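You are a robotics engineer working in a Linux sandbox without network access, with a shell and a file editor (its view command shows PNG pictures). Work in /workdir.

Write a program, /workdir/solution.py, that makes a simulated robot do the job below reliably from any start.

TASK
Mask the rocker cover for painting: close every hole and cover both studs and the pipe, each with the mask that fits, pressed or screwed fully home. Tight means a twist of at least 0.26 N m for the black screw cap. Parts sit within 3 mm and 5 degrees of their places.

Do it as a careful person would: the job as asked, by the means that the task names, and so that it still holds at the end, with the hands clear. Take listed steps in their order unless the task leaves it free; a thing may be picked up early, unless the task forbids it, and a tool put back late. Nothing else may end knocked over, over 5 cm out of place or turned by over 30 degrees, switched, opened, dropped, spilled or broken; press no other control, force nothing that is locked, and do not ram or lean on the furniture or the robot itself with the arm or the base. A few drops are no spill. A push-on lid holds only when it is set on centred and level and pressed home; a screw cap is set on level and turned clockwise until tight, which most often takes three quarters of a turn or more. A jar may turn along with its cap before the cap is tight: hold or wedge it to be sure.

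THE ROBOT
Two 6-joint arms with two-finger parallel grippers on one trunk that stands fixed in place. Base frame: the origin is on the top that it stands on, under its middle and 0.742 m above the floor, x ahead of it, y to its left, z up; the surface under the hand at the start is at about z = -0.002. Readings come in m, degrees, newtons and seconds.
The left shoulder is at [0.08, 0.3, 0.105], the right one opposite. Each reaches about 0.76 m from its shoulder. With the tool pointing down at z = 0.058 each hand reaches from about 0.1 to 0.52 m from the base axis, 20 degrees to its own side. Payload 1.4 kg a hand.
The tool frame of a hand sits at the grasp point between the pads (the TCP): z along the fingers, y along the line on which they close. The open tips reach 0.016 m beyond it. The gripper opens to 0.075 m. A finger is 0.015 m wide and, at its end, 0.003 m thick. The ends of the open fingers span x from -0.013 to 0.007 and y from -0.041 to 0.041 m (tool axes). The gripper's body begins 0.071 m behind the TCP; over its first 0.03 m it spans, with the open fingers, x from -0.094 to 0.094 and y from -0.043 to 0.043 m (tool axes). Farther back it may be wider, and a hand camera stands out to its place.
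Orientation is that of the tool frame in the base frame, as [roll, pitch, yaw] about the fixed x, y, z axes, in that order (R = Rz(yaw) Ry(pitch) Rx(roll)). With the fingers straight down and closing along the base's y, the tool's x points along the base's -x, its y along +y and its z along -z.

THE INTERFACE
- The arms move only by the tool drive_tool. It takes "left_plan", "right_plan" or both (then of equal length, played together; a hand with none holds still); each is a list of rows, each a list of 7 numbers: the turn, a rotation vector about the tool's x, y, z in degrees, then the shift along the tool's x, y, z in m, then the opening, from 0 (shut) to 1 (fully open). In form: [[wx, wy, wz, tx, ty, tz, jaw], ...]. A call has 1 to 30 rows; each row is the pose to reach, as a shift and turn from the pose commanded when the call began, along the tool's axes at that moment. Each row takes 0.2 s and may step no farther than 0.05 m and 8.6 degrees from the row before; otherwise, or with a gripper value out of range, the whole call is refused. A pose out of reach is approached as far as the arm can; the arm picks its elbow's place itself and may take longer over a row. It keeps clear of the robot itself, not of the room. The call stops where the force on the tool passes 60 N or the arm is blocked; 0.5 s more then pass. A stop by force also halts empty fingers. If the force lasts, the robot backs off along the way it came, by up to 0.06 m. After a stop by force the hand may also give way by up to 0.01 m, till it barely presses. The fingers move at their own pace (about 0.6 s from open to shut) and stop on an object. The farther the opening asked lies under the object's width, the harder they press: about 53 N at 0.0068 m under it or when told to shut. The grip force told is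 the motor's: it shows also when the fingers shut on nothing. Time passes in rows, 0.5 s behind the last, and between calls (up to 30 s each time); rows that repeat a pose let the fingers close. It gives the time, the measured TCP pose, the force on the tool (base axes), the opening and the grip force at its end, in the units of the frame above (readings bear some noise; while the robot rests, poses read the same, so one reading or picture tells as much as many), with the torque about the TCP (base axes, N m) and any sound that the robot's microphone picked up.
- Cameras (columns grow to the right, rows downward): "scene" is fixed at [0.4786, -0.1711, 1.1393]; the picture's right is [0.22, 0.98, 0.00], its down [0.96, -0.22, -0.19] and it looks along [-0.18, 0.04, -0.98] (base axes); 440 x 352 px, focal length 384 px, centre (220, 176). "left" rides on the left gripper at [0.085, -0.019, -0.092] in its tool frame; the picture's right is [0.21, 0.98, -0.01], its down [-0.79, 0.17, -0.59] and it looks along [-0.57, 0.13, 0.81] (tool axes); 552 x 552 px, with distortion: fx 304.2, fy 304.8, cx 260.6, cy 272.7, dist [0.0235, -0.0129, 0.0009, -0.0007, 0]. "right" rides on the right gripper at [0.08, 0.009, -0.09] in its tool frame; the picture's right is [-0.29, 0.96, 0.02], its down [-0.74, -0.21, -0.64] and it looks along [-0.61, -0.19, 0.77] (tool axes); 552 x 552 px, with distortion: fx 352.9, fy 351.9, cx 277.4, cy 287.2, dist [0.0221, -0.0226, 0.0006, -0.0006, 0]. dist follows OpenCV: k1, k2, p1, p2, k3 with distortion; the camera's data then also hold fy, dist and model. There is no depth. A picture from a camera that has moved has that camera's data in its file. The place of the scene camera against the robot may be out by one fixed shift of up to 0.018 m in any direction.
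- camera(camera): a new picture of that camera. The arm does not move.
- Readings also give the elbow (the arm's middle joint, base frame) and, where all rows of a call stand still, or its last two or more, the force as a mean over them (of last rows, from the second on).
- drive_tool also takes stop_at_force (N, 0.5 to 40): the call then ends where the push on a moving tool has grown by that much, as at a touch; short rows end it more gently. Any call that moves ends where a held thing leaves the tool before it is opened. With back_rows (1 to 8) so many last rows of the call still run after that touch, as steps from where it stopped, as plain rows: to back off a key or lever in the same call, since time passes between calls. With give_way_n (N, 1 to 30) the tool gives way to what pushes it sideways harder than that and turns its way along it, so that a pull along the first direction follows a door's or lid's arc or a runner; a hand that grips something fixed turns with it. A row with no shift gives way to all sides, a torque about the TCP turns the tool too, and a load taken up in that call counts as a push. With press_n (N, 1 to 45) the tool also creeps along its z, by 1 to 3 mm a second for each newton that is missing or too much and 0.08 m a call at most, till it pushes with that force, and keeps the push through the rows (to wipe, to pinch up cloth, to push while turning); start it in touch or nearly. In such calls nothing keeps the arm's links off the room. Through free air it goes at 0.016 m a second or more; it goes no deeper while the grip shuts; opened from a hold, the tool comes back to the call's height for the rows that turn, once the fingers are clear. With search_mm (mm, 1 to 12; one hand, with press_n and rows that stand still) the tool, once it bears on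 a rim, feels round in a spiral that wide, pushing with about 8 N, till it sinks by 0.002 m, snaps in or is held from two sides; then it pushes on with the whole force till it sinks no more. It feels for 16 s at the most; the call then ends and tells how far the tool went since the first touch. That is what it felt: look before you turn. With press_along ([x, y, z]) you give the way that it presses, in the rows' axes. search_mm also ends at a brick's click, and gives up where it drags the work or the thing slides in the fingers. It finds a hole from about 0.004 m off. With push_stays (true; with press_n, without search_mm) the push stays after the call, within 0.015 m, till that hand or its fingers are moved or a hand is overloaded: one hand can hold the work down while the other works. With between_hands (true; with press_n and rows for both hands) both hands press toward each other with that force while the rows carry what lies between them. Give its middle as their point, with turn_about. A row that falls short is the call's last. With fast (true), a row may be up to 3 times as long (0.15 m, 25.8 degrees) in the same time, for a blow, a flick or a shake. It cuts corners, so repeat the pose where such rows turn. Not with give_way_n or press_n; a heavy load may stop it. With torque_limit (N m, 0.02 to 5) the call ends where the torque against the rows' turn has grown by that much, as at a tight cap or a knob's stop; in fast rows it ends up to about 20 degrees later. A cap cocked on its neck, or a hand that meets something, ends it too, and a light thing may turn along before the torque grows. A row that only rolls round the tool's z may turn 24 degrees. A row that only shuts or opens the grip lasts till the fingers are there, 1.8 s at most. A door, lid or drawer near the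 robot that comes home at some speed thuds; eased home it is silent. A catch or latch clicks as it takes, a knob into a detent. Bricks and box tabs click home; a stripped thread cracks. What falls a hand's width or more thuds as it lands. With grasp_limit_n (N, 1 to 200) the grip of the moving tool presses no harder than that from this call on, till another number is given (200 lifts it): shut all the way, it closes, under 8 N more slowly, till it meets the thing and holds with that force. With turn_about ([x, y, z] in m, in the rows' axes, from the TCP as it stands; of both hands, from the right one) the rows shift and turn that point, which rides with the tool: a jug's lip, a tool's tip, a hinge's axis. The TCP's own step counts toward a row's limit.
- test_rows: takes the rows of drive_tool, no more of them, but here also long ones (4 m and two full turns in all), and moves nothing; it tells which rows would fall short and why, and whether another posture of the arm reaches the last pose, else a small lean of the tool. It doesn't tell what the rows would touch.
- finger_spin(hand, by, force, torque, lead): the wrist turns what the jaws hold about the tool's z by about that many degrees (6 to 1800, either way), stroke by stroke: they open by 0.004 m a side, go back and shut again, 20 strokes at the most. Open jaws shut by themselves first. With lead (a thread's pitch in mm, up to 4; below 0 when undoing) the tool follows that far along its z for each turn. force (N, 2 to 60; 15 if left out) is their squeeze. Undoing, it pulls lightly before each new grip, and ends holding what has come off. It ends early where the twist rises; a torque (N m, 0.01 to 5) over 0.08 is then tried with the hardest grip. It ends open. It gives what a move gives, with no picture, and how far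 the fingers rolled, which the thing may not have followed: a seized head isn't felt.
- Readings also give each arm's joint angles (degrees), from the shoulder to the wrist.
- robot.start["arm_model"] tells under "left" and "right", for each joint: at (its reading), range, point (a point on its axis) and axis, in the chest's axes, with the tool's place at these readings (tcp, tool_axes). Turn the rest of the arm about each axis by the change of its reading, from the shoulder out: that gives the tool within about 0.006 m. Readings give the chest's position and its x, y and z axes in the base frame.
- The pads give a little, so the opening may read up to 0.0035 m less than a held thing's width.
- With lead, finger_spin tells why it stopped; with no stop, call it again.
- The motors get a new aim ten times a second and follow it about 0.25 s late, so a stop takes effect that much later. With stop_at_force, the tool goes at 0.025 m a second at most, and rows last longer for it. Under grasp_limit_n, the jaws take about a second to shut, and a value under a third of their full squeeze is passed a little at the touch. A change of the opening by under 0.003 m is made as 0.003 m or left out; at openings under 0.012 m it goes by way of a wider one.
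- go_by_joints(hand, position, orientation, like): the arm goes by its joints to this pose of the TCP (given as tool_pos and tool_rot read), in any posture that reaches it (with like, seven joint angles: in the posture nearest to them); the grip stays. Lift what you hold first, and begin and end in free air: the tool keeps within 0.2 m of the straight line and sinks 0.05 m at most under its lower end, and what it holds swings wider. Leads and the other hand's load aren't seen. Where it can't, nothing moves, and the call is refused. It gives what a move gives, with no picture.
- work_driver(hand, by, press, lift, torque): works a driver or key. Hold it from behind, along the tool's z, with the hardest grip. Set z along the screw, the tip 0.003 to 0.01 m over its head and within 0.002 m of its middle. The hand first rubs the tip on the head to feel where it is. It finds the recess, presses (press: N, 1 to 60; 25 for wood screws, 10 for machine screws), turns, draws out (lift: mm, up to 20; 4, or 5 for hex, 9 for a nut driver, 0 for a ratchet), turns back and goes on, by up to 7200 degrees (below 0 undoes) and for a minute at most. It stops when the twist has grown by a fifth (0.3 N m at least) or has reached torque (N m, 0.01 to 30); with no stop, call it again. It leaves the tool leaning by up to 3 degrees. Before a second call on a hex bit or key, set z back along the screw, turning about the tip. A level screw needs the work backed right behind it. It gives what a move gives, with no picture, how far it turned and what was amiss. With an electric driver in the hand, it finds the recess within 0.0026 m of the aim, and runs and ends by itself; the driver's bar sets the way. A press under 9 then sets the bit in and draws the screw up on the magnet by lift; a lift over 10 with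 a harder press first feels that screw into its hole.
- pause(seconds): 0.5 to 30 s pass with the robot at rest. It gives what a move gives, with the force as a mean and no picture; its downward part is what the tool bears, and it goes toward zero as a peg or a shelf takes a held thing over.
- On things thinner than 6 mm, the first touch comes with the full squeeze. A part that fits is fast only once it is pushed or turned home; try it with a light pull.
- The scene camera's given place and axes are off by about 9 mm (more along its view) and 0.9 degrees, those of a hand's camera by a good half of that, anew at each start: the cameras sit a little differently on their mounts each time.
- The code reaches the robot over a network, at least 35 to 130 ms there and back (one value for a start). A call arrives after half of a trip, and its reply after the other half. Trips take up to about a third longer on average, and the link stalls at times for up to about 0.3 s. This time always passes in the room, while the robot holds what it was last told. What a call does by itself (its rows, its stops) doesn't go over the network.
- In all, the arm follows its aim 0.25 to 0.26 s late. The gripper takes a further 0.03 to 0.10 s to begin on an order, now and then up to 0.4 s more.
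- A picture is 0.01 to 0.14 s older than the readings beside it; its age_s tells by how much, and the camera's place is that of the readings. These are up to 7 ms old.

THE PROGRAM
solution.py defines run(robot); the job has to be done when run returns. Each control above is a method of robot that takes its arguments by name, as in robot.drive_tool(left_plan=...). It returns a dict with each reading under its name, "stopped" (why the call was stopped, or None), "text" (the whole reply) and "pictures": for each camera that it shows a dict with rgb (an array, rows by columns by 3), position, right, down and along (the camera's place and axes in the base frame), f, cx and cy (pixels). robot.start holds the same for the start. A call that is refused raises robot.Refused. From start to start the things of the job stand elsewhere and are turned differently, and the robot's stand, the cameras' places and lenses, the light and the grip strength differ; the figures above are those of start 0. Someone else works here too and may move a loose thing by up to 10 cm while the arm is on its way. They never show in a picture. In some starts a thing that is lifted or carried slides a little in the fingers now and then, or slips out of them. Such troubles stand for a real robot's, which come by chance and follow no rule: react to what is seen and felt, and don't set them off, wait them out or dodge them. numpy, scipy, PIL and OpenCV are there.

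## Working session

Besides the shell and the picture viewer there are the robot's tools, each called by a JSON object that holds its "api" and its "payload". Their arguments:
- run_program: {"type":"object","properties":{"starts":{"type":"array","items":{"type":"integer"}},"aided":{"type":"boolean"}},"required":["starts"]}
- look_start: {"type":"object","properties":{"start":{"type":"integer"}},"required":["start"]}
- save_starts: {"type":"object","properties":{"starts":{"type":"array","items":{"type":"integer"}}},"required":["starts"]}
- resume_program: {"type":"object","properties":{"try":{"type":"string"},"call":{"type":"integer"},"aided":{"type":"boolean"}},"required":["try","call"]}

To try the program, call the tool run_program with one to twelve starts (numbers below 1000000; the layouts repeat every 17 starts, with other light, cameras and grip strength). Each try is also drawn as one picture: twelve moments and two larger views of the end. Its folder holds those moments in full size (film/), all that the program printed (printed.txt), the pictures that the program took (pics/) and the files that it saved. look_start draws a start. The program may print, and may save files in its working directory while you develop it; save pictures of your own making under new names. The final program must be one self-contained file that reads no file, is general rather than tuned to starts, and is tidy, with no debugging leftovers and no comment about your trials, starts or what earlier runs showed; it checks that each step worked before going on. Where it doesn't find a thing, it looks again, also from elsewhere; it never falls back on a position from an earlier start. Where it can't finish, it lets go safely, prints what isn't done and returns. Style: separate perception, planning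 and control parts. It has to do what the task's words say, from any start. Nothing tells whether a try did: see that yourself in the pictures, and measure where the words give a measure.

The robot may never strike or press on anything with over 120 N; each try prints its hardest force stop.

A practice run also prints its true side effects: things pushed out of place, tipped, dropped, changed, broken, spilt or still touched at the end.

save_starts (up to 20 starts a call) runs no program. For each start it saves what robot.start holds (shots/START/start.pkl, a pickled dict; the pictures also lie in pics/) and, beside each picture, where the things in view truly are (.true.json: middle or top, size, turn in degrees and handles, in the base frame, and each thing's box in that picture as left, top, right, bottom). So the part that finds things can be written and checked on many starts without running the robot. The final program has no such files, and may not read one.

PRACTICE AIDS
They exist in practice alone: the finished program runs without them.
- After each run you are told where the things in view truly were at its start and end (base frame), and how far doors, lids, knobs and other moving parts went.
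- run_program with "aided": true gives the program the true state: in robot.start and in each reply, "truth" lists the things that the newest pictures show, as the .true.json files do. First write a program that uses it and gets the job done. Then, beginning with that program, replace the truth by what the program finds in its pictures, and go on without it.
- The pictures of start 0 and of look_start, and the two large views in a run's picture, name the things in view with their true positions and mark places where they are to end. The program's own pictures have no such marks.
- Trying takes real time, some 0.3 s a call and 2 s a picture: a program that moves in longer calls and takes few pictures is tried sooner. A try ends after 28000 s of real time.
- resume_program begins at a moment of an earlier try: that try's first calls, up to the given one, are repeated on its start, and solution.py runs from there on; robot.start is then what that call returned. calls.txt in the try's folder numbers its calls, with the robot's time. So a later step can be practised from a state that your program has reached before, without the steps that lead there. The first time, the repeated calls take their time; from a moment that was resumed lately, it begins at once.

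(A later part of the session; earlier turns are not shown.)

```bash
cd /workdir && ls && ls src dev runs | head -100 && wc -l src/*.py
```

```text
dev
pics
runs
shots
solution.py
src
start0
tmp
dev:
__pycache__
build.sh
caselib.py
cases.py
core.py
core019.py
dims.py
ed.py
fit.py
hist.py
kin.py
lab.py
mont.py
old.py
plot.py
probe.py
prof.py
refit.py
show.py
vis.py

runs:
002_start2
003_start0
004_start0
005_start0
005_start2
005_start3
006_start2
006_start3
007_start3
008_start3
012_start2
012_start7
013_start2
014_start6
015_start6
016_start6
017_start6
018_start23
018_start6
019_start6
020_start0
020_start2
020_start3
020_start6

src:
00_geometry.py
05_dev.py
10_models.py
20_views.py
25_masks.py
27_bench.py
30_planning.py
35_grasps.py
40_control.py
50_task.py
55_job.py
   200 src/00_geometry.py
     3 src/05_dev.py
   176 src/10_models.py
   329 src/20_views.py
   355 src/25_masks.py
   226 src/27_bench.py
   102 src/30_planning.py
   235 src/35_grasps.py
   196 src/40_control.py
   223 src/50_task.py
   399 src/55_job.py
  2444 total
```

```bash
cd /workdir && cat src/00_geometry.py src/05_dev.py src/10_models.py
```

```text
"""Mask a rocker cover for painting with two soft six-joint arms.

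Lengths are in metres and angles in radians. Poses are 4 x 4 matrices. The world frame lies
close to the robot's base frame, but is level and has z = 0 on the bench.
"""
import contextlib
import itertools
from dataclasses import dataclass, field, replace

import cv2
import numpy as np
from scipy.spatial import ConvexHull
from scipy.spatial.transform import Rotation

MM = 0.001
DEG = np.pi / 180
UP = np.array([0.0, 0.0, 1.0])
HANDS = ("left", "right")


# ======================================================================================
# Geometry
# ======================================================================================

def shift(x=0.0, y=0.0, z=0.0):
    """Translation; the arguments may be arrays."""
    pose = np.tile(np.eye(4), np.broadcast(x, y, z).shape + (1, 1))
    pose[..., 0, 3], pose[..., 1, 3], pose[..., 2, 3] = x, y, z
    return pose


def turn(axis, angle):
    """Rotation about "x", "y" or "z"; the angle may be an array."""
    i, j = {"x": (1, 2), "y": (2, 0), "z": (0, 1)}[axis]
    pose = np.tile(np.eye(4), np.shape(angle) + (1, 1))
    pose[..., i, i] = pose[..., j, j] = np.cos(angle)
    pose[..., j, i], pose[..., i, j] = np.sin(angle), -np.sin(angle)
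    return pose


def to_pose(twist):
    """Pose from a shift and a rotation vector."""
    twist = np.array(twist, float)
    pose = shift(*np.moveaxis(twist[..., :3], -1, 0))
    rotation = Rotation.from_rotvec(twist[..., 3:].reshape(-1, 3)).as_matrix()
    pose[..., :3, :3] = rotation.reshape(twist.shape[:-1] + (3, 3))
    return pose


def to_twist(pose):
    """Shift and rotation vector of a pose."""
    rotation = Rotation.from_matrix(pose[..., :3, :3].reshape(-1, 3, 3)).as_rotvec()
    return np.concatenate([pose[..., :3, 3], rotation.reshape(pose.shape[:-2] + (3,))], -1)


def inverse(pose):
    return np.linalg.inv(pose)


def apply(pose, points):
    """Points (n x 3) moved by one pose or by each of several."""
    return points @ np.swapaxes(pose[..., :3, :3], -1, -2) + pose[..., None, :3, 3]


def turned_about(pose, point, rotation):
    """The pose after a turn, given as a rotation vector, about a point."""
    return shift(*point) @ to_pose(np.r_[0, 0, 0, rotation]) @ shift(*-point) @ pose


def norm(vectors):
    return np.linalg.norm(vectors, axis=-1)


def unit(vectors):
    return vectors / np.maximum(norm(vectors), 1e-12)[..., None]


def angle_between(a, b):
    return np.arccos(np.clip(np.sum(unit(a) * unit(b), -1), -1, 1))


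def circle(radius, count):
    angles = np.arange(count) * 2 * np.pi / count
    return radius * np.c_[np.cos(angles), np.sin(angles)]


def block(pose, half_x, half_y, top, rounding=0.0):
    """An obstacle that stands on the bench."""
    return pose[0, 3], pose[1, 3], pose[0, 0], pose[1, 0], half_x, half_y, top, rounding


def column(point, radius, top):
    return block(shift(*point[:2]), radius, radius, top, radius)


def block_distances(blocks, points):
    """Distances (... x blocks) beside and above each block."""
    x, y, cos, sin, half_x, half_y, top, rounding = np.array(blocks, np.float32).T
    points = points.astype(np.float32)
    dx, dy = points[..., :1] - x, points[..., 1:2] - y
    a, b = np.abs(cos * dx + sin * dy) + (rounding - half_x), np.abs(cos * dy - sin * dx) + (rounding - half_y)
    return corner_distance(a, b) - rounding, points[..., 2:3] - top


def corner_distance(a, b):
    return np.where((a > 0) & (b > 0), np.sqrt(a * a + b * b), np.maximum(a, b))


def free_distance(blocks, points):
    """Distance of points from the blocks and the bench."""
    return np.minimum(corner_distance(*block_distances(blocks, points)).min(-1), points[..., 2])


def in_sight(blocks, eyes, target, margin):
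    """Whether nothing comes within `margin` of the lines from the eyes to near the target."""
    line = target + unit(eyes - target)[:, None] * np.arange(15 * MM, 0.15, 10 * MM)[:, None]
    return corner_distance(*block_distances(blocks, line)).min((1, 2)) > margin


def moved_balls(poses, balls):
    centres = apply(poses, balls[:, :3])
    return np.concatenate([centres, np.broadcast_to(balls[:, 3:], centres.shape[:-1] + (1,))], -1)


def ball_gaps(first, second):
    """Least gap between two sets of balls."""
    a, b = first[..., :3], second[..., :3]
    squares = (a * a).sum(-1)[..., None] + (b * b).sum(-1)[..., None, :] - 2 * a @ np.swapaxes(b, -1, -2)
    return (np.sqrt(np.abs(squares)) - first[..., 3:] - second[..., None, :, 3]).min((-1, -2))


# ======================================================================================
# The arms' nominal kinematics
# ======================================================================================

SHOULDER_OFFSET, UPPER_ARM, FOREARM, WRIST = 0.02, 0.264, 0.25224, 0.074
FOREARM_BEND = -13.76 * DEG
TCP_OFFSET = np.array([0.044, 0.0, 0.1663])
JOINT_LOW = np.array([-146, -88, 2, -88, -88, -118]) * DEG
JOINT_HIGH = np.array([146, 118, 175, 88, 88, 118]) * DEG
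JOINT_STIFFNESS = np.array([80.0, 80.0, 80.0, 10.0, 10.0, 10.0])
FULL_OPENING = 0.075


def link_frames(q):
    """Frames of shoulder, elbow, wrist pitch, wrist centre and tool, from the arm's root."""
    q = np.moveaxis(q, -1, 0)
    shoulder = turn("z", q[0]) @ shift(SHOULDER_OFFSET) @ turn("y", q[1])
    elbow = shoulder @ shift(z=UPPER_ARM) @ turn("y", q[2] + FOREARM_BEND)
    pitch = elbow @ shift(z=FOREARM) @ turn("y", q[3] - FOREARM_BEND)
    wrist = pitch @ shift(z=WRIST) @ turn("x", q[4])
    return shoulder, elbow, pitch, wrist, wrist @ turn("z", q[5]) @ shift(*TCP_OFFSET)


def forward(q):
    return link_frames(q)[-1]


def solve_joints(tool):
    """Joint angles that give these tool poses; NaN where the arm is too short."""
    wrist = tool[..., :3, 3] - tool[..., :3, :3] @ TCP_OFFSET
    yaw = np.arctan2(wrist[..., 1], wrist[..., 0])
    local = turn("z", -yaw) @ tool
    pitch = np.arctan2(local[..., 0, 2], local[..., 2, 2]) % (2 * np.pi)
    swing = -np.arcsin(np.clip(local[..., 1, 2], -1, 1))
    roll = np.arctan2(local[..., 1, 0], local[..., 1, 1])
    out = norm(wrist[..., :2]) - SHOULDER_OFFSET - WRIST * np.sin(pitch)
    up = wrist[..., 2] - WRIST * np.cos(pitch)
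    cosine = (out ** 2 + up ** 2 - UPPER_ARM ** 2 - FOREARM ** 2) / (2 * UPPER_ARM * FOREARM)
    bend = np.arccos(np.where(np.abs(cosine) < 1, cosine, np.nan))
    lift = np.arctan2(out, up) - np.arctan2(FOREARM * np.sin(bend), UPPER_ARM + FOREARM * np.cos(bend))
    elbow = bend - FOREARM_BEND
    return np.stack([yaw, lift, elbow, pitch - lift - elbow, swing, roll], -1)


def joint_room(q):
    """Angle left to the nearest joint limit or to a stretched elbow; negative if out of reach."""
    room = np.minimum(q - JOINT_LOW, JOINT_HIGH - q).min(-1)
    return np.nan_to_num(np.minimum(room, (q[..., 2] + FOREARM_BEND - 15 * DEG) / 2), nan=-1.0)


def jacobian(q, point=np.zeros(3)):
    """Motion of a point of the tool, and the tool's turn, for each joint, in the root's axes."""
    shoulder, elbow, pitch, wrist, tool = link_frames(q)
    tip = apply(tool, point[None])[0]
    axes = np.array([UP, shoulder[:3, 1], elbow[:3, 1], pitch[:3, 1], wrist[:3, 0], wrist[:3, 2]])
    origins = np.array([np.zeros(3)] + [frame[:3, 3] for frame in (shoulder, elbow, pitch, wrist, wrist)])
    return np.vstack([np.cross(axes, tip - origins).T, axes.T])


def gravity_torques(q):
    """Rough torque of the arm's own weight about each joint, in N m."""
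    pitch = q[..., 1:4].sum(-1)
    wrist = (0.95 + 0.5 * np.cos(q[..., 4])) * np.sin(pitch)
    elbow = wrist + 4.7 * np.sin(q[..., 1] + q[..., 2] + FOREARM_BEND)
    shoulder = elbow + 7.6 * np.sin(q[..., 1])
    swing = 0.5 * np.cos(pitch) * np.sin(q[..., 4])
    return np.stack([0 * pitch, shoulder, elbow, wrist, swing, 0 * pitch], -1)


def trace(*items): TRACE[0](*items)  # DEV
TRACE = [print]  # DEV
VERBOSE = []  # DEV
# ======================================================================================
# Models of the things and of the robot (figures in millimetres at nominal size)
# ======================================================================================

def lathe(*rings, x=0.0, count=24):
    """Corners of a convex round solid, from (radius, height) pairs."""
    return MM * np.vstack([np.c_[circle(r, count) + [x, 0], np.full(count, z)] for r, z in rings])


def bar(length, width, low, high, bevel):
    """Corners of a block with bevelled edges."""
    x, y = length / 2, width / 2
    corners = [(x - bevel, y - bevel, high)]
    corners += [(x - a, y - b, z) for z in (low, high - bevel) for a, b in ((bevel, 0), (0, bevel))]
    return MM * np.vstack([np.array(corners) * [a, b, 1] for a in (-1, 1) for b in (-1, 1)])


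# Dark openings as x, y, height above the bench and radius.
COVER_HOLES = MM * np.array(
    [(x, 0, 56, 11.7) for x in (-120, -40, 40, 120)]
    + [(-80, 39, 65, 13.7), (70, 40, 53.3, 8.8), (94, 40, 53.3, 2.7), (150, 40, 77, 4.8)]
    + [(x, y, 53, 3.9) for x in (-140, 140) for y in (-81, 81)])
BOARD_HOLES = MM * np.array([(-48, 57, 22, 11.7), (8, 57, 22, 11.7), (-48, 0, 22, 3.9), (-4, 0, 22, 3.9),
                             (-11, -54, 22, 13.7), (-27, -54, 22, 8.8)])
BRASS = ((150, 40, 66), (-214, 0, 9), (214, 0, 9))


# A mask is gripped across its top, across its foot, or lengthwise by both ends.
TOP, FOOT, ENDS = range(3)


@dataclass(frozen=True)
class Hold:
    """A place to grip a mask: its middle, and the width across it for each closing direction."""
    middle: np.ndarray
    widths: tuple
    part: int


@dataclass(frozen=True, eq=False)
class Kind:
    """A kind of mask. Its frame has the origin at the leading end and z toward the handle."""
    name: str
    colour: str
    plug: list
    head: list
    holds: tuple
    depth: float
    is_round: bool = True
    is_keyed: bool = False
    is_screwed: bool = False

    @property
    def solids(self):
        return self.plug + self.head

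    @property
    def points(self):
        return np.vstack(self.solids)

    @property
    def height(self):
        return self.points[:, 2].max()

    @property
    def width(self):
        return 2 * norm(self.points[:, :2]).max()

    @property
    def middle(self):
        return UP * self.height / 2

    @property
    def tip(self):
        """Middle of the end that meets the seat first."""
        return self.solids[0].mean(0) * [1, 1, 0]

    @property
    def radius(self):
        return norm(self.points - self.middle).max()

    @property
    def balls(self):
        return np.array([(*self.middle, self.radius)])

    @property
    def area(self):
        """Rough area of its outline from a slanting view."""
        slanted = apply(turn("x", 45 * DEG), self.points)[:, :2].astype(np.float32)
        return 0.9 * cv2.contourArea(cv2.convexHull(slanted))

    def scaled(self, scale):
        holds = tuple(Hold(hold.middle * scale, tuple((spin, width * scale) for spin, width in hold.widths),
                           hold.part) for hold in self.holds)
        plug, head = ([solid * scale for solid in solids] for solids in (self.plug, self.head))
        return replace(self, plug=plug, head=head, holds=holds, depth=self.depth * scale)


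def round_hold(height, width, part, x=0.0):
    return Hold(MM * np.array([x, 0, height]), tuple((a * DEG, width * MM) for a in range(0, 360, 10)), part)


def bar_hold(height, length, width):
    widths = tuple((a * DEG, (length if a % 180 else width) * MM) for a in range(0, 360, 90))
    return Hold(MM * height * UP, widths, TOP)


def sensor_plate(low, high):
    return np.vstack([lathe((radius, low), (radius, high), x=end * (26 - radius)) + [0, side * (14 - radius) * MM, 0]
                      for end, radius in ((-1, 7), (1, 12.4)) for side in (-1, 1)])


# The wide holes are closed first, so that nothing small can fall into them.
KINDS = (
    Kind("black screw cap", "black", [lathe((12.8, 0), (12.8, 10))], [lathe((20.5, 10), (20.5, 16)), bar(37, 11, 16, 31, 1.5)],
         (bar_hold(24.5, 37, 11), round_hold(2, 26, FOOT)), 10 * MM, is_round=False, is_screwed=True),
    Kind("blue bung", "blue", [lathe((9.3, 0), (11.4, 16))], [lathe((16, 16), (16, 19)), lathe((7.5, 19), (7.5, 34), (6.5, 35))],
         (round_hold(27.5, 15, TOP), round_hold(7.5, 21, FOOT)), 16 * MM),
    Kind("orange sensor mask", "warm", [lathe((7.5, 0), (8.3, 1.5), (8.3, 13), x=-10), lathe((2, 6), (2.3, 13), x=14, count=8)],
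         [sensor_plate(13, 17), bar(30, 12, 17, 32, 1.5)],
         (bar_hold(25.5, 30, 12), round_hold(5, 16.6, FOOT, x=-10)), 13 * MM, is_round=False, is_keyed=True),
    Kind("red pipe cap", "warm", [], [lathe((10.5, 0), (10.5, 25), (8.5, 27))],
         (round_hold(19, 21, TOP), round_hold(5, 21, FOOT)), 21 * MM),
    Kind("green stud cap", "green", [], [lathe((6.5, 0), (6.5, 20), (4.5, 22))],
         (round_hold(16, 13, TOP), round_hold(3, 13, FOOT)), 18 * MM),
    Kind("yellow bung", "yellow", [lathe((2.9, 0), (3.75, 6.5), (3.9, 14))], [lathe((8.5, 14), (8.5, 16.8)), lathe((6, 16.8), (6, 33))],
         (round_hold(25.5, 12, TOP), round_hold(6, 7.5, FOOT)), 14 * MM),
)

# For each of these kinds, the mouths of its seats on the cover.
SEATS = (
    [(-80, 39, 65)],
    [(x, 0, 56) for x in (-120, -40, 40, 120)],
    [(80, 40, 53.3)],
    [(150, 40, 77)],
    [(-80, -42, 73.5), (80, -42, 73.5)],
    [(x, y, 53) for x in (-140, 140) for y in (-81, 81)],
)

ARM_ROOTS = {"left": shift(0.06, 0.3, 0.105), "right": shift(0.06, -0.3, 0.105)}
INWARD = {"left": -1.0, "right": 1.0}
FINGER_APEX = MM * np.array([5.0, 1.6, 16.0])
PAD_MIDDLE = MM * np.array([1.0, 0.0, 10.0])

# Sections of a finger: z, lowest x, highest x and thickness.
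FINGER_SECTIONS = MM * np.array([(16, -3, 6, 3), (0, -19, 7, 6), (-22, -43, 7, 11), (-50, -90, 7, 27)])


def stand_blocks(bases):
    """The arms' base plates and feet, and the trunk between them."""
    trunk = np.mean([base[:3, 3] for base in bases], 0) - [0.065, 0, 0]
    return ([block(base, 0.04, 0.105, 0.02) for base in bases] + [column(base[:3, 3], 0.05, 0.11) for base in bases]
            + [column(trunk, 0.052, 0.07), column(trunk, 0.03, 1.0)])


def gripper_solids(opening):
    """Convex solids of the fingers and the gripper's body in the tool frame."""
    rings = [np.array([(x, y, z) for x in (low, high) for y in (opening / 2, opening / 2 + thickness)])
             for z, low, high, thickness in FINGER_SECTIONS]
    body = MM * np.array(list(itertools.product((-94, 9), (-60, 60), (-85, -50))))
    return [np.vstack(pair) * [1, side, 1] for pair in zip(rings, rings[1:]) for side in (-1, 1)] + [body]


def hand_balls(opening, eye):
    """Balls (x, y, z, radius) that fill the hand, in the tool frame; `eye` is its camera's place."""
    balls = []
    for z in MM * np.array([14.5, 10, 5, -1, -8, -16, -25, -35, -45]):
        low, high, thickness = (np.interp(-z, -FINGER_SECTIONS[:, 0], column) for column in FINGER_SECTIONS.T[1:])
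        radius = thickness / 2
        for x in np.linspace(low + radius, high - radius, 2 if z > 0 else 3):
            balls += [(x, side * (opening / 2 + radius), z, radius) for side in (-1, 1)]
    balls += [MM * np.array([x, y, -68, 23]) for x in (-80, -44, -8) for y in (-32, 0, 32)]
    balls += [MM * np.array(ball) for ball in ((-44, 0, -110, 38), (-44, 0, -160, 44), (10, 0, -100, 18), (45, 0, -100, 18))]
    return np.array(balls + [(*(eye + [8 * MM, 0, -8 * MM]), 30 * MM)])
```

```bash
cd /workdir && cat src/20_views.py
```

```text
# ======================================================================================
# Perception: pictures, holes and calibration
# ======================================================================================

def reported_pose(picture):
    u, _, v = np.linalg.svd(np.c_[picture["right"], picture["down"], picture["along"]])
    pose = shift(*picture["position"])
    pose[:3, :3] = u @ v
    return pose


def sample(image, pixels):
    """Image values at a grid of pixel positions."""
    return cv2.remap(image, pixels.astype(np.float32), None, cv2.INTER_CUBIC, borderMode=cv2.BORDER_REPLICATE)


class View:
    """A picture with its lens and its camera's pose in the world."""

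    def __init__(self, picture):
        self.rgb = np.ascontiguousarray(picture["rgb"], np.uint8)
        self.size = np.array(self.rgb.shape[1::-1])
        self.focal = np.array([picture["f"], picture.get("fy", picture["f"])], float)
        self.centre = np.array([picture["cx"], picture["cy"]]) - 0.5
        self.distortion = np.array(picture.get("dist", np.zeros(5)), float)
        self.pose = reported_pose(picture)
        self.hidden = np.zeros(self.rgb.shape[:2], np.uint8)
        self.slack = 1.5 * MM
        self.grey = np.array([0.05, 0.05, 9.0])

    @property
    def eye(self):
        return self.pose[:3, 3]

    def to_pixels(self, local):
        """Pixels of points given in the camera's frame."""
        depth = np.maximum(local[..., 2], 1e-3)
        x, y = local[..., 0] / depth, local[..., 1] / depth
        k1, k2, p1, p2, k3 = self.distortion
        r = np.minimum(x * x + y * y, 2.0)
        gain = 1 + r * (k1 + r * (k2 + r * k3)) + 2 * np.clip(p1 * y + p2 * x, -0.01, 0.01)
        return np.stack([x * gain + p2 * r, y * gain + p1 * r], -1) * self.focal + self.centre

    def project(self, points):
        return self.to_pixels((points - self.eye) @ self.pose[:3, :3])

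    def to_local(self, pixels):
        """Lines of sight in the camera's frame, with a depth of one."""
        flat = (pixels - self.centre) / self.focal
        if flat.size:
            flat = cv2.undistortPoints(flat.reshape(-1, 1, 2), np.eye(3), self.distortion).reshape(pixels.shape)
        return np.concatenate([flat, np.ones(pixels.shape[:-1] + (1,))], -1)

    def rays(self, pixels):
        return unit(self.to_local(pixels)) @ self.pose[:3, :3].T

    def on_level(self, pixels, height):
        """Where the pixels' lines of sight pass a height."""
        rays = self.rays(pixels)
        return self.eye + rays * ((height - self.eye[2]) / np.minimum(rays[..., 2], -1e-3))[..., None]

    def distances_from(self, point):
        """For each pixel, how far its line of sight passes from a point."""
        grid = np.stack(np.meshgrid(*(np.linspace(1.5, size - 2.5, size // 4) for size in self.size)), -1)
        coarse = norm(self.eye + self.rays(grid) * norm(point - self.eye) - point)
        return cv2.resize(coarse.astype(np.float32), tuple(self.size.tolist()))

    def hide(self, solids, border):
        """Mark the pixels behind these convex solids as telling nothing."""
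        for solid in solids:
            hull = cv2.convexHull(np.clip(self.project(solid), -5000, 5000).round().astype(np.int32))
            cv2.fillConvexPoly(self.hidden, hull, 1)
            cv2.polylines(self.hidden, [hull], True, 1, 2 * border + 1)

    def shows(self, pixels, border=2):
        inside = ((pixels >= border) & (pixels <= self.size - 1 - border)).all(-1)
        index = np.clip(pixels.round(), 0, self.size - 1).astype(int)
        return inside & (self.hidden[index[..., 1], index[..., 0]] == 0)


def ellipse_points(ellipse, count=32):
    """Points round an OpenCV ellipse and their outward normals."""
    centre, axes, angle = ellipse
    ring, rotation = circle(0.5, count), turn("z", angle * DEG)[:2, :2].T
    return ring * axes @ rotation + centre, unit(ring * axes[::-1] @ rotation)


def ellipse_misfit(ellipse, points):
    centre, axes, angle = ellipse
    local = (points - centre) @ turn("z", angle * DEG)[:2, :2] * 2 / axes
    return np.std((norm(local) - 1) * norm(local) / (norm(local * 2 / axes) + 1e-9))


def peak_places(values):
    """Place of each row's maximum, to a fraction of a step."""
    rows, best = np.arange(len(values)), np.clip(values.argmax(1), 1, values.shape[1] - 2)
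    before, at, after = (values[rows, best + step] for step in (-1, 0, 1))
    return best + 0.5 * np.clip((before - after) / np.minimum(before - 2 * at + after, -1e-6), -2, 2)


def trace_rim(grey, ellipse):
    """Quality, ellipse and rim pixels of the dark hole near an ellipse; None if there is none."""
    steps = np.arange(-3, 3.1, 0.5)
    for _ in range(2):
        points, normals = ellipse_points(ellipse)
        profiles = sample(grey, points[:, None] + normals[:, None] * steps[:, None])
        rise = profiles[:, 2:] - profiles[:, :-2]
        rim = points + normals * (steps[1] + 0.5 * peak_places(rise))[:, None]
        ellipse = cv2.fitEllipse(rim.astype(np.float32))
        if not ellipse[1][0] > 1.5:
            return None
    misfit = ellipse_misfit(ellipse, rim)
    inner, outer = np.median(sample(grey, np.array([0.4 * rim + 0.6 * rim.mean(0), rim + 2 * normals])), 1)
    if misfit < 0.25 + 0.004 * ellipse[1][1] and np.percentile(rise.max(1), 10) > 2 and inner < 0.6 * outer:
        return np.median(rise.max(1)) / (misfit + 0.15), ellipse, rim
    return None


def find_rims(view):
    """Rim pixels (holes x 32 x 2) of all that looks like a dark round hole."""
    grey = cv2.GaussianBlur(view.rgb.astype(np.float32).mean(2), (0, 0), 0.7)
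    found = []
    for level in np.geomspace(12, 170, 11):
        for contour in cv2.findContours((grey < level).astype(np.uint8), cv2.RETR_LIST, cv2.CHAIN_APPROX_NONE)[0]:
            if 8 <= len(contour) <= 450 and cv2.contourArea(contour, True) <= 0:
                centre, (short, long), angle = ellipse = cv2.fitEllipse(contour)
                if 1.5 < short and long < 3.5 * short and ellipse_misfit(ellipse, contour[:, 0]) < 0.3 + 0.03 * short:
                    found.append(trace_rim(grey, (centre, (short + 1, long + 1), angle)))
    kept = []
    for _, (centre, (short, _), _), rim in sorted(filter(None, found), key=lambda hole: -hole[0]):
        apart = all(norm(other.mean(0) - centre) > 0.4 * max(short, width) for width, other in kept)
        if apart and view.shows(rim).all():
            kept.append((short, rim))
    return np.array([rim for _, rim in kept]).reshape(-1, 32, 2)


def rims_on_levels(view, rims, holes):
    """Centres (rims x holes x 3) of the rims at each hole's height, and whether their sizes suit."""
    points = view.on_level(rims[:, None], holes[None, :, 2, None])
    middle = points.mean(2)
    flat = (points - middle[:, :, None])[..., :2]
    moments = np.swapaxes(flat, 2, 3) @ flat + 1e-12 * np.eye(2)
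    offset = np.linalg.solve(moments, np.swapaxes(flat, 2, 3) @ (norm(flat) ** 2 / 2)[..., None])[..., 0]
    radii = norm(flat - offset[:, :, None])
    middle[..., :2] += offset
    pixel = norm(middle - view.eye) / view.focal[0]
    suits = np.abs(radii.mean(2) - holes[:, 3]) < 0.2 * holes[:, 3] + 0.3 * pixel
    return middle, suits & (radii.std(2) < 0.1 * holes[:, 3] + 0.2 * pixel) & (pixel < 10 * MM)


def match_pattern(view, rims, holes, gate, stretch):
    """Placings of a hole pattern, best first: pose, and for each hole its rim's index or -1."""
    if len(rims) < 2:
        return []
    centres, suits = rims_on_levels(view, rims, holes)
    rim_of, hole_of = np.nonzero(suits)
    seen, model = centres[suits][:, :2] @ [1, 1j], holes[hole_of, :2] @ [1, 1j]
    placings = {}
    for a, b in itertools.combinations(range(len(seen)), 2):
        if abs(model[b] - model[a]) < 30 * MM:
            continue
        factor = (seen[b] - seen[a]) / (model[b] - model[a])
        if abs(abs(factor) - 1) > stretch:
            continue
        misses = np.abs(seen[a] + factor * (model - model[a]) - seen) / gate
        near = misses < 1
        yaw = np.angle(np.vdot(model[near] - model[near].mean(), seen[near]))
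        origin = seen[near].mean() - np.exp(1j * yaw) * model[near].mean()
        pairing = np.full(len(holes), -1)
        pairing[hole_of[near]] = rim_of[near]
        score = np.sum(1 - 0.5 * misses[near] ** 2)
        if score > placings.get(tuple(pairing), [0])[0]:
            placings[tuple(pairing)] = score, shift(origin.real, origin.imag) @ turn("z", yaw), pairing
    return [placing[1:] for placing in sorted(placings.values(), key=lambda placing: -placing[0])]


def minimise(residuals, start, rounds):
    """Gauss-Newton with soft outlier weights; `residuals` takes a batch of parameter vectors."""
    values, probes = np.array(start, float), 1e-4 * np.eye(len(start) + 1, len(start), -1)
    for _ in range(rounds):
        batch = residuals(values + probes)
        weights = (1 + (batch[0] / 3) ** 2) ** -0.25
        slopes = (batch[1:] - batch[0]) / 1e-4 * weights
        values -= np.linalg.solve(slopes @ slopes.T, slopes @ (batch[0] * weights))
    return values


def hole_misses(cameras, points, sights):
    """Differences between the holes as predicted and as seen, on the plane at unit depth."""
    local = (points - cameras[..., None, :3, 3]) @ cameras[..., :3, :3]
    misses = np.nan_to_num(local[..., :2] / local[..., 2:] - sights)
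    return misses.reshape(misses.shape[:-2] + (-1,))


def sight_holes(view, rims, holes, pairing, spread):
    """Correct the view's pose, known to `spread`, by the holes (in the world) that it shows.

    Returns their lines of sight, with NaN for the holes that are not seen."""
    given, rows = view.pose, np.arange(len(holes))
    correction = np.zeros(6)
    for gate in (4.0, 2.0, 1.5):
        centres = rims_on_levels(view, rims, holes)[0][pairing, rows]
        local = apply(inverse(view.pose), centres)
        sights = np.where(pairing[:, None] < 0, np.nan, local[:, :2] / local[:, 2:])

        def residuals(batch):
            misses = hole_misses(given @ to_pose(batch * spread), holes[:, :3], sights)
            return np.c_[misses * view.focal[0] / PIXEL_NOISE, batch]

        correction = minimise(residuals, correction, 4)
        view.pose = given @ to_pose(correction * spread)
        centres, suits = rims_on_levels(view, rims, holes)
        misses = np.where(suits, norm(view.project(centres) - view.project(holes[:, :3])), np.inf)
        pairing = np.where(misses.min(0) < gate, misses.argmin(0), -1)
    return np.where(pairing[:, None] < 0, np.nan, sights)


def pose_spread(millimetres, degrees):
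    return np.repeat([millimetres * MM, degrees * DEG], 3)


PIXEL_NOISE = 0.3


class ArmModel:
    """Where tool and camera truly are at given joint readings.

    The errors, in units of their spread, are those of the root's pose, the joints' zeros,
    their sag under gravity, their backlash and the camera's mount."""

    USUAL = np.r_[np.zeros(12), np.array([0, 0.05, 0.3, 0.6, 0.6, 0]) * DEG, np.zeros(12)]
    SPREAD = np.r_[np.full(3, 15 * MM), np.array([0.7, 1, 2]) * DEG, np.array([0.5, 1, 1, 3, 2, 2.5]) * DEG,
                   np.array([1, 0.05, 0.2, 0.5, 0.5, 1]) * DEG, np.full(6, 0.15 * DEG), pose_spread(5, 0.8)]

    def __init__(self, root, mount):
        self.root, self.given_mount = root, mount
        self.errors = np.zeros(len(self.SPREAD))

    def split(self, errors):
        values = self.USUAL + self.SPREAD * (self.errors if errors is None else errors)
        return np.split(values, 5, -1)

    def base(self, errors=None):
        return self.root @ to_pose(self.split(errors)[0])

    def mount(self, errors=None):
        return self.given_mount @ to_pose(self.split(errors)[4])

    def true_joints(self, q, lead=0.0, errors=None):
        """`lead` is how far the commanded angles lie beyond the readings."""
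        _, zeros, sag, backlash, _ = self.split(errors)
        return q + zeros + sag * gravity_torques(q) + backlash * np.tanh(lead / 0.003)

    def tool(self, q, lead=0.0, errors=None):
        return self.base(errors) @ forward(self.true_joints(q, lead, errors))

    def joints(self, tool, lead=0.0):
        """Joint readings at which the tool truly has these poses."""
        q = true = solve_joints(inverse(self.base()) @ tool)
        for _ in range(3):
            q = q + true - self.true_joints(q, lead)
        return q


class Calibration:
    """Fits both arms' errors, and the size of the things, to all views of the cover's holes."""

    VIEW_SPREAD = pose_spread(0.3, 0.08)
    SCALE_SPREAD = 0.03

    def __init__(self, models, cover, scale):
        self.models, self.cover, self.scale = models, cover, scale
        self.records = {hand: [] for hand in models}
        self.fingertips = {}

    @property
    def holes(self):
        return np.c_[apply(self.cover, COVER_HOLES[:, :3] * self.scale), COVER_HOLES[:, 3] * self.scale]

    def add_view(self, hand, q, lead, view, sights):
        twists = np.r_[np.zeros((1, 6)), np.diag(self.VIEW_SPREAD)]
        misses = hole_misses(view.pose @ to_pose(twists), self.holes[:, :3], sights)
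        slopes = misses[1:] - misses[0]
        covariance = slopes.T @ slopes + np.eye(sights.size) * (PIXEL_NOISE / view.focal[0]) ** 2
        self.records[hand].append((q, lead, sights, inverse(np.linalg.cholesky(covariance))))

    def arm_residuals(self, hand, errors, scales):
        model, parts = self.models[hand], [errors]
        if self.records[hand]:
            q, lead, sights, whiten = map(np.array, zip(*self.records[hand]))
            cameras = model.tool(q, lead, errors[:, None]) @ model.mount(errors[:, None])
            points = apply(self.cover, COVER_HOLES[:, :3] * scales[:, None, None, None])
            parts.append((whiten @ hole_misses(cameras, points, sights)[..., None]).reshape(len(errors), -1))
        if hand in self.fingertips:
            parts.append(hole_misses(model.mount(errors), *self.fingertips[hand]) / 0.003)
        return np.hstack(parts)

    def fit_all(self):
        def residuals(batch):
            scales = self.scale + self.SCALE_SPREAD * batch[:, 0]
            arms = zip(HANDS, np.split(batch[:, 1:], 2, 1))
            return np.hstack([batch[:, :1]] + [self.arm_residuals(hand, errors, scales) for hand, errors in arms])

        values = minimise(residuals, np.concatenate([[0]] + [self.models[hand].errors for hand in HANDS]), 8)
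        self.scale += self.SCALE_SPREAD * values[0]
        for hand, errors in zip(HANDS, np.split(values[1:], 2)):
            self.models[hand].errors = errors

    def fit_arm(self, hand):
        model = self.models[hand]
        model.errors = minimise(lambda batch: self.arm_residuals(hand, batch, np.array([self.scale])), model.errors, 3)


def find_fingertips(views, expected):
    """Pixels of the two fingertips, from views in which only the background differs."""
    grey = np.percentile([view.rgb.mean(2) / np.median(view.rgb[:150].mean(2)) for view in views], 60, axis=0)
    dark = cv2.GaussianBlur(grey, (0, 0), 0.7) < 0.68
    labels = cv2.connectedComponents(dark.astype(np.uint8))[1]
    pixels = np.argwhere(dark & (np.bincount(labels.ravel())[labels] > 3000))[:, ::-1].astype(float)
    tips = []
    for tip, behind in expected:
        near = pixels[norm(pixels - tip) < 70]
        if len(near) < 50:
            return None
        reach = near @ unit(tip - behind)
        tips.append(near[reach > reach.max() - 1.5].mean(0))
    return np.array(tips)
```

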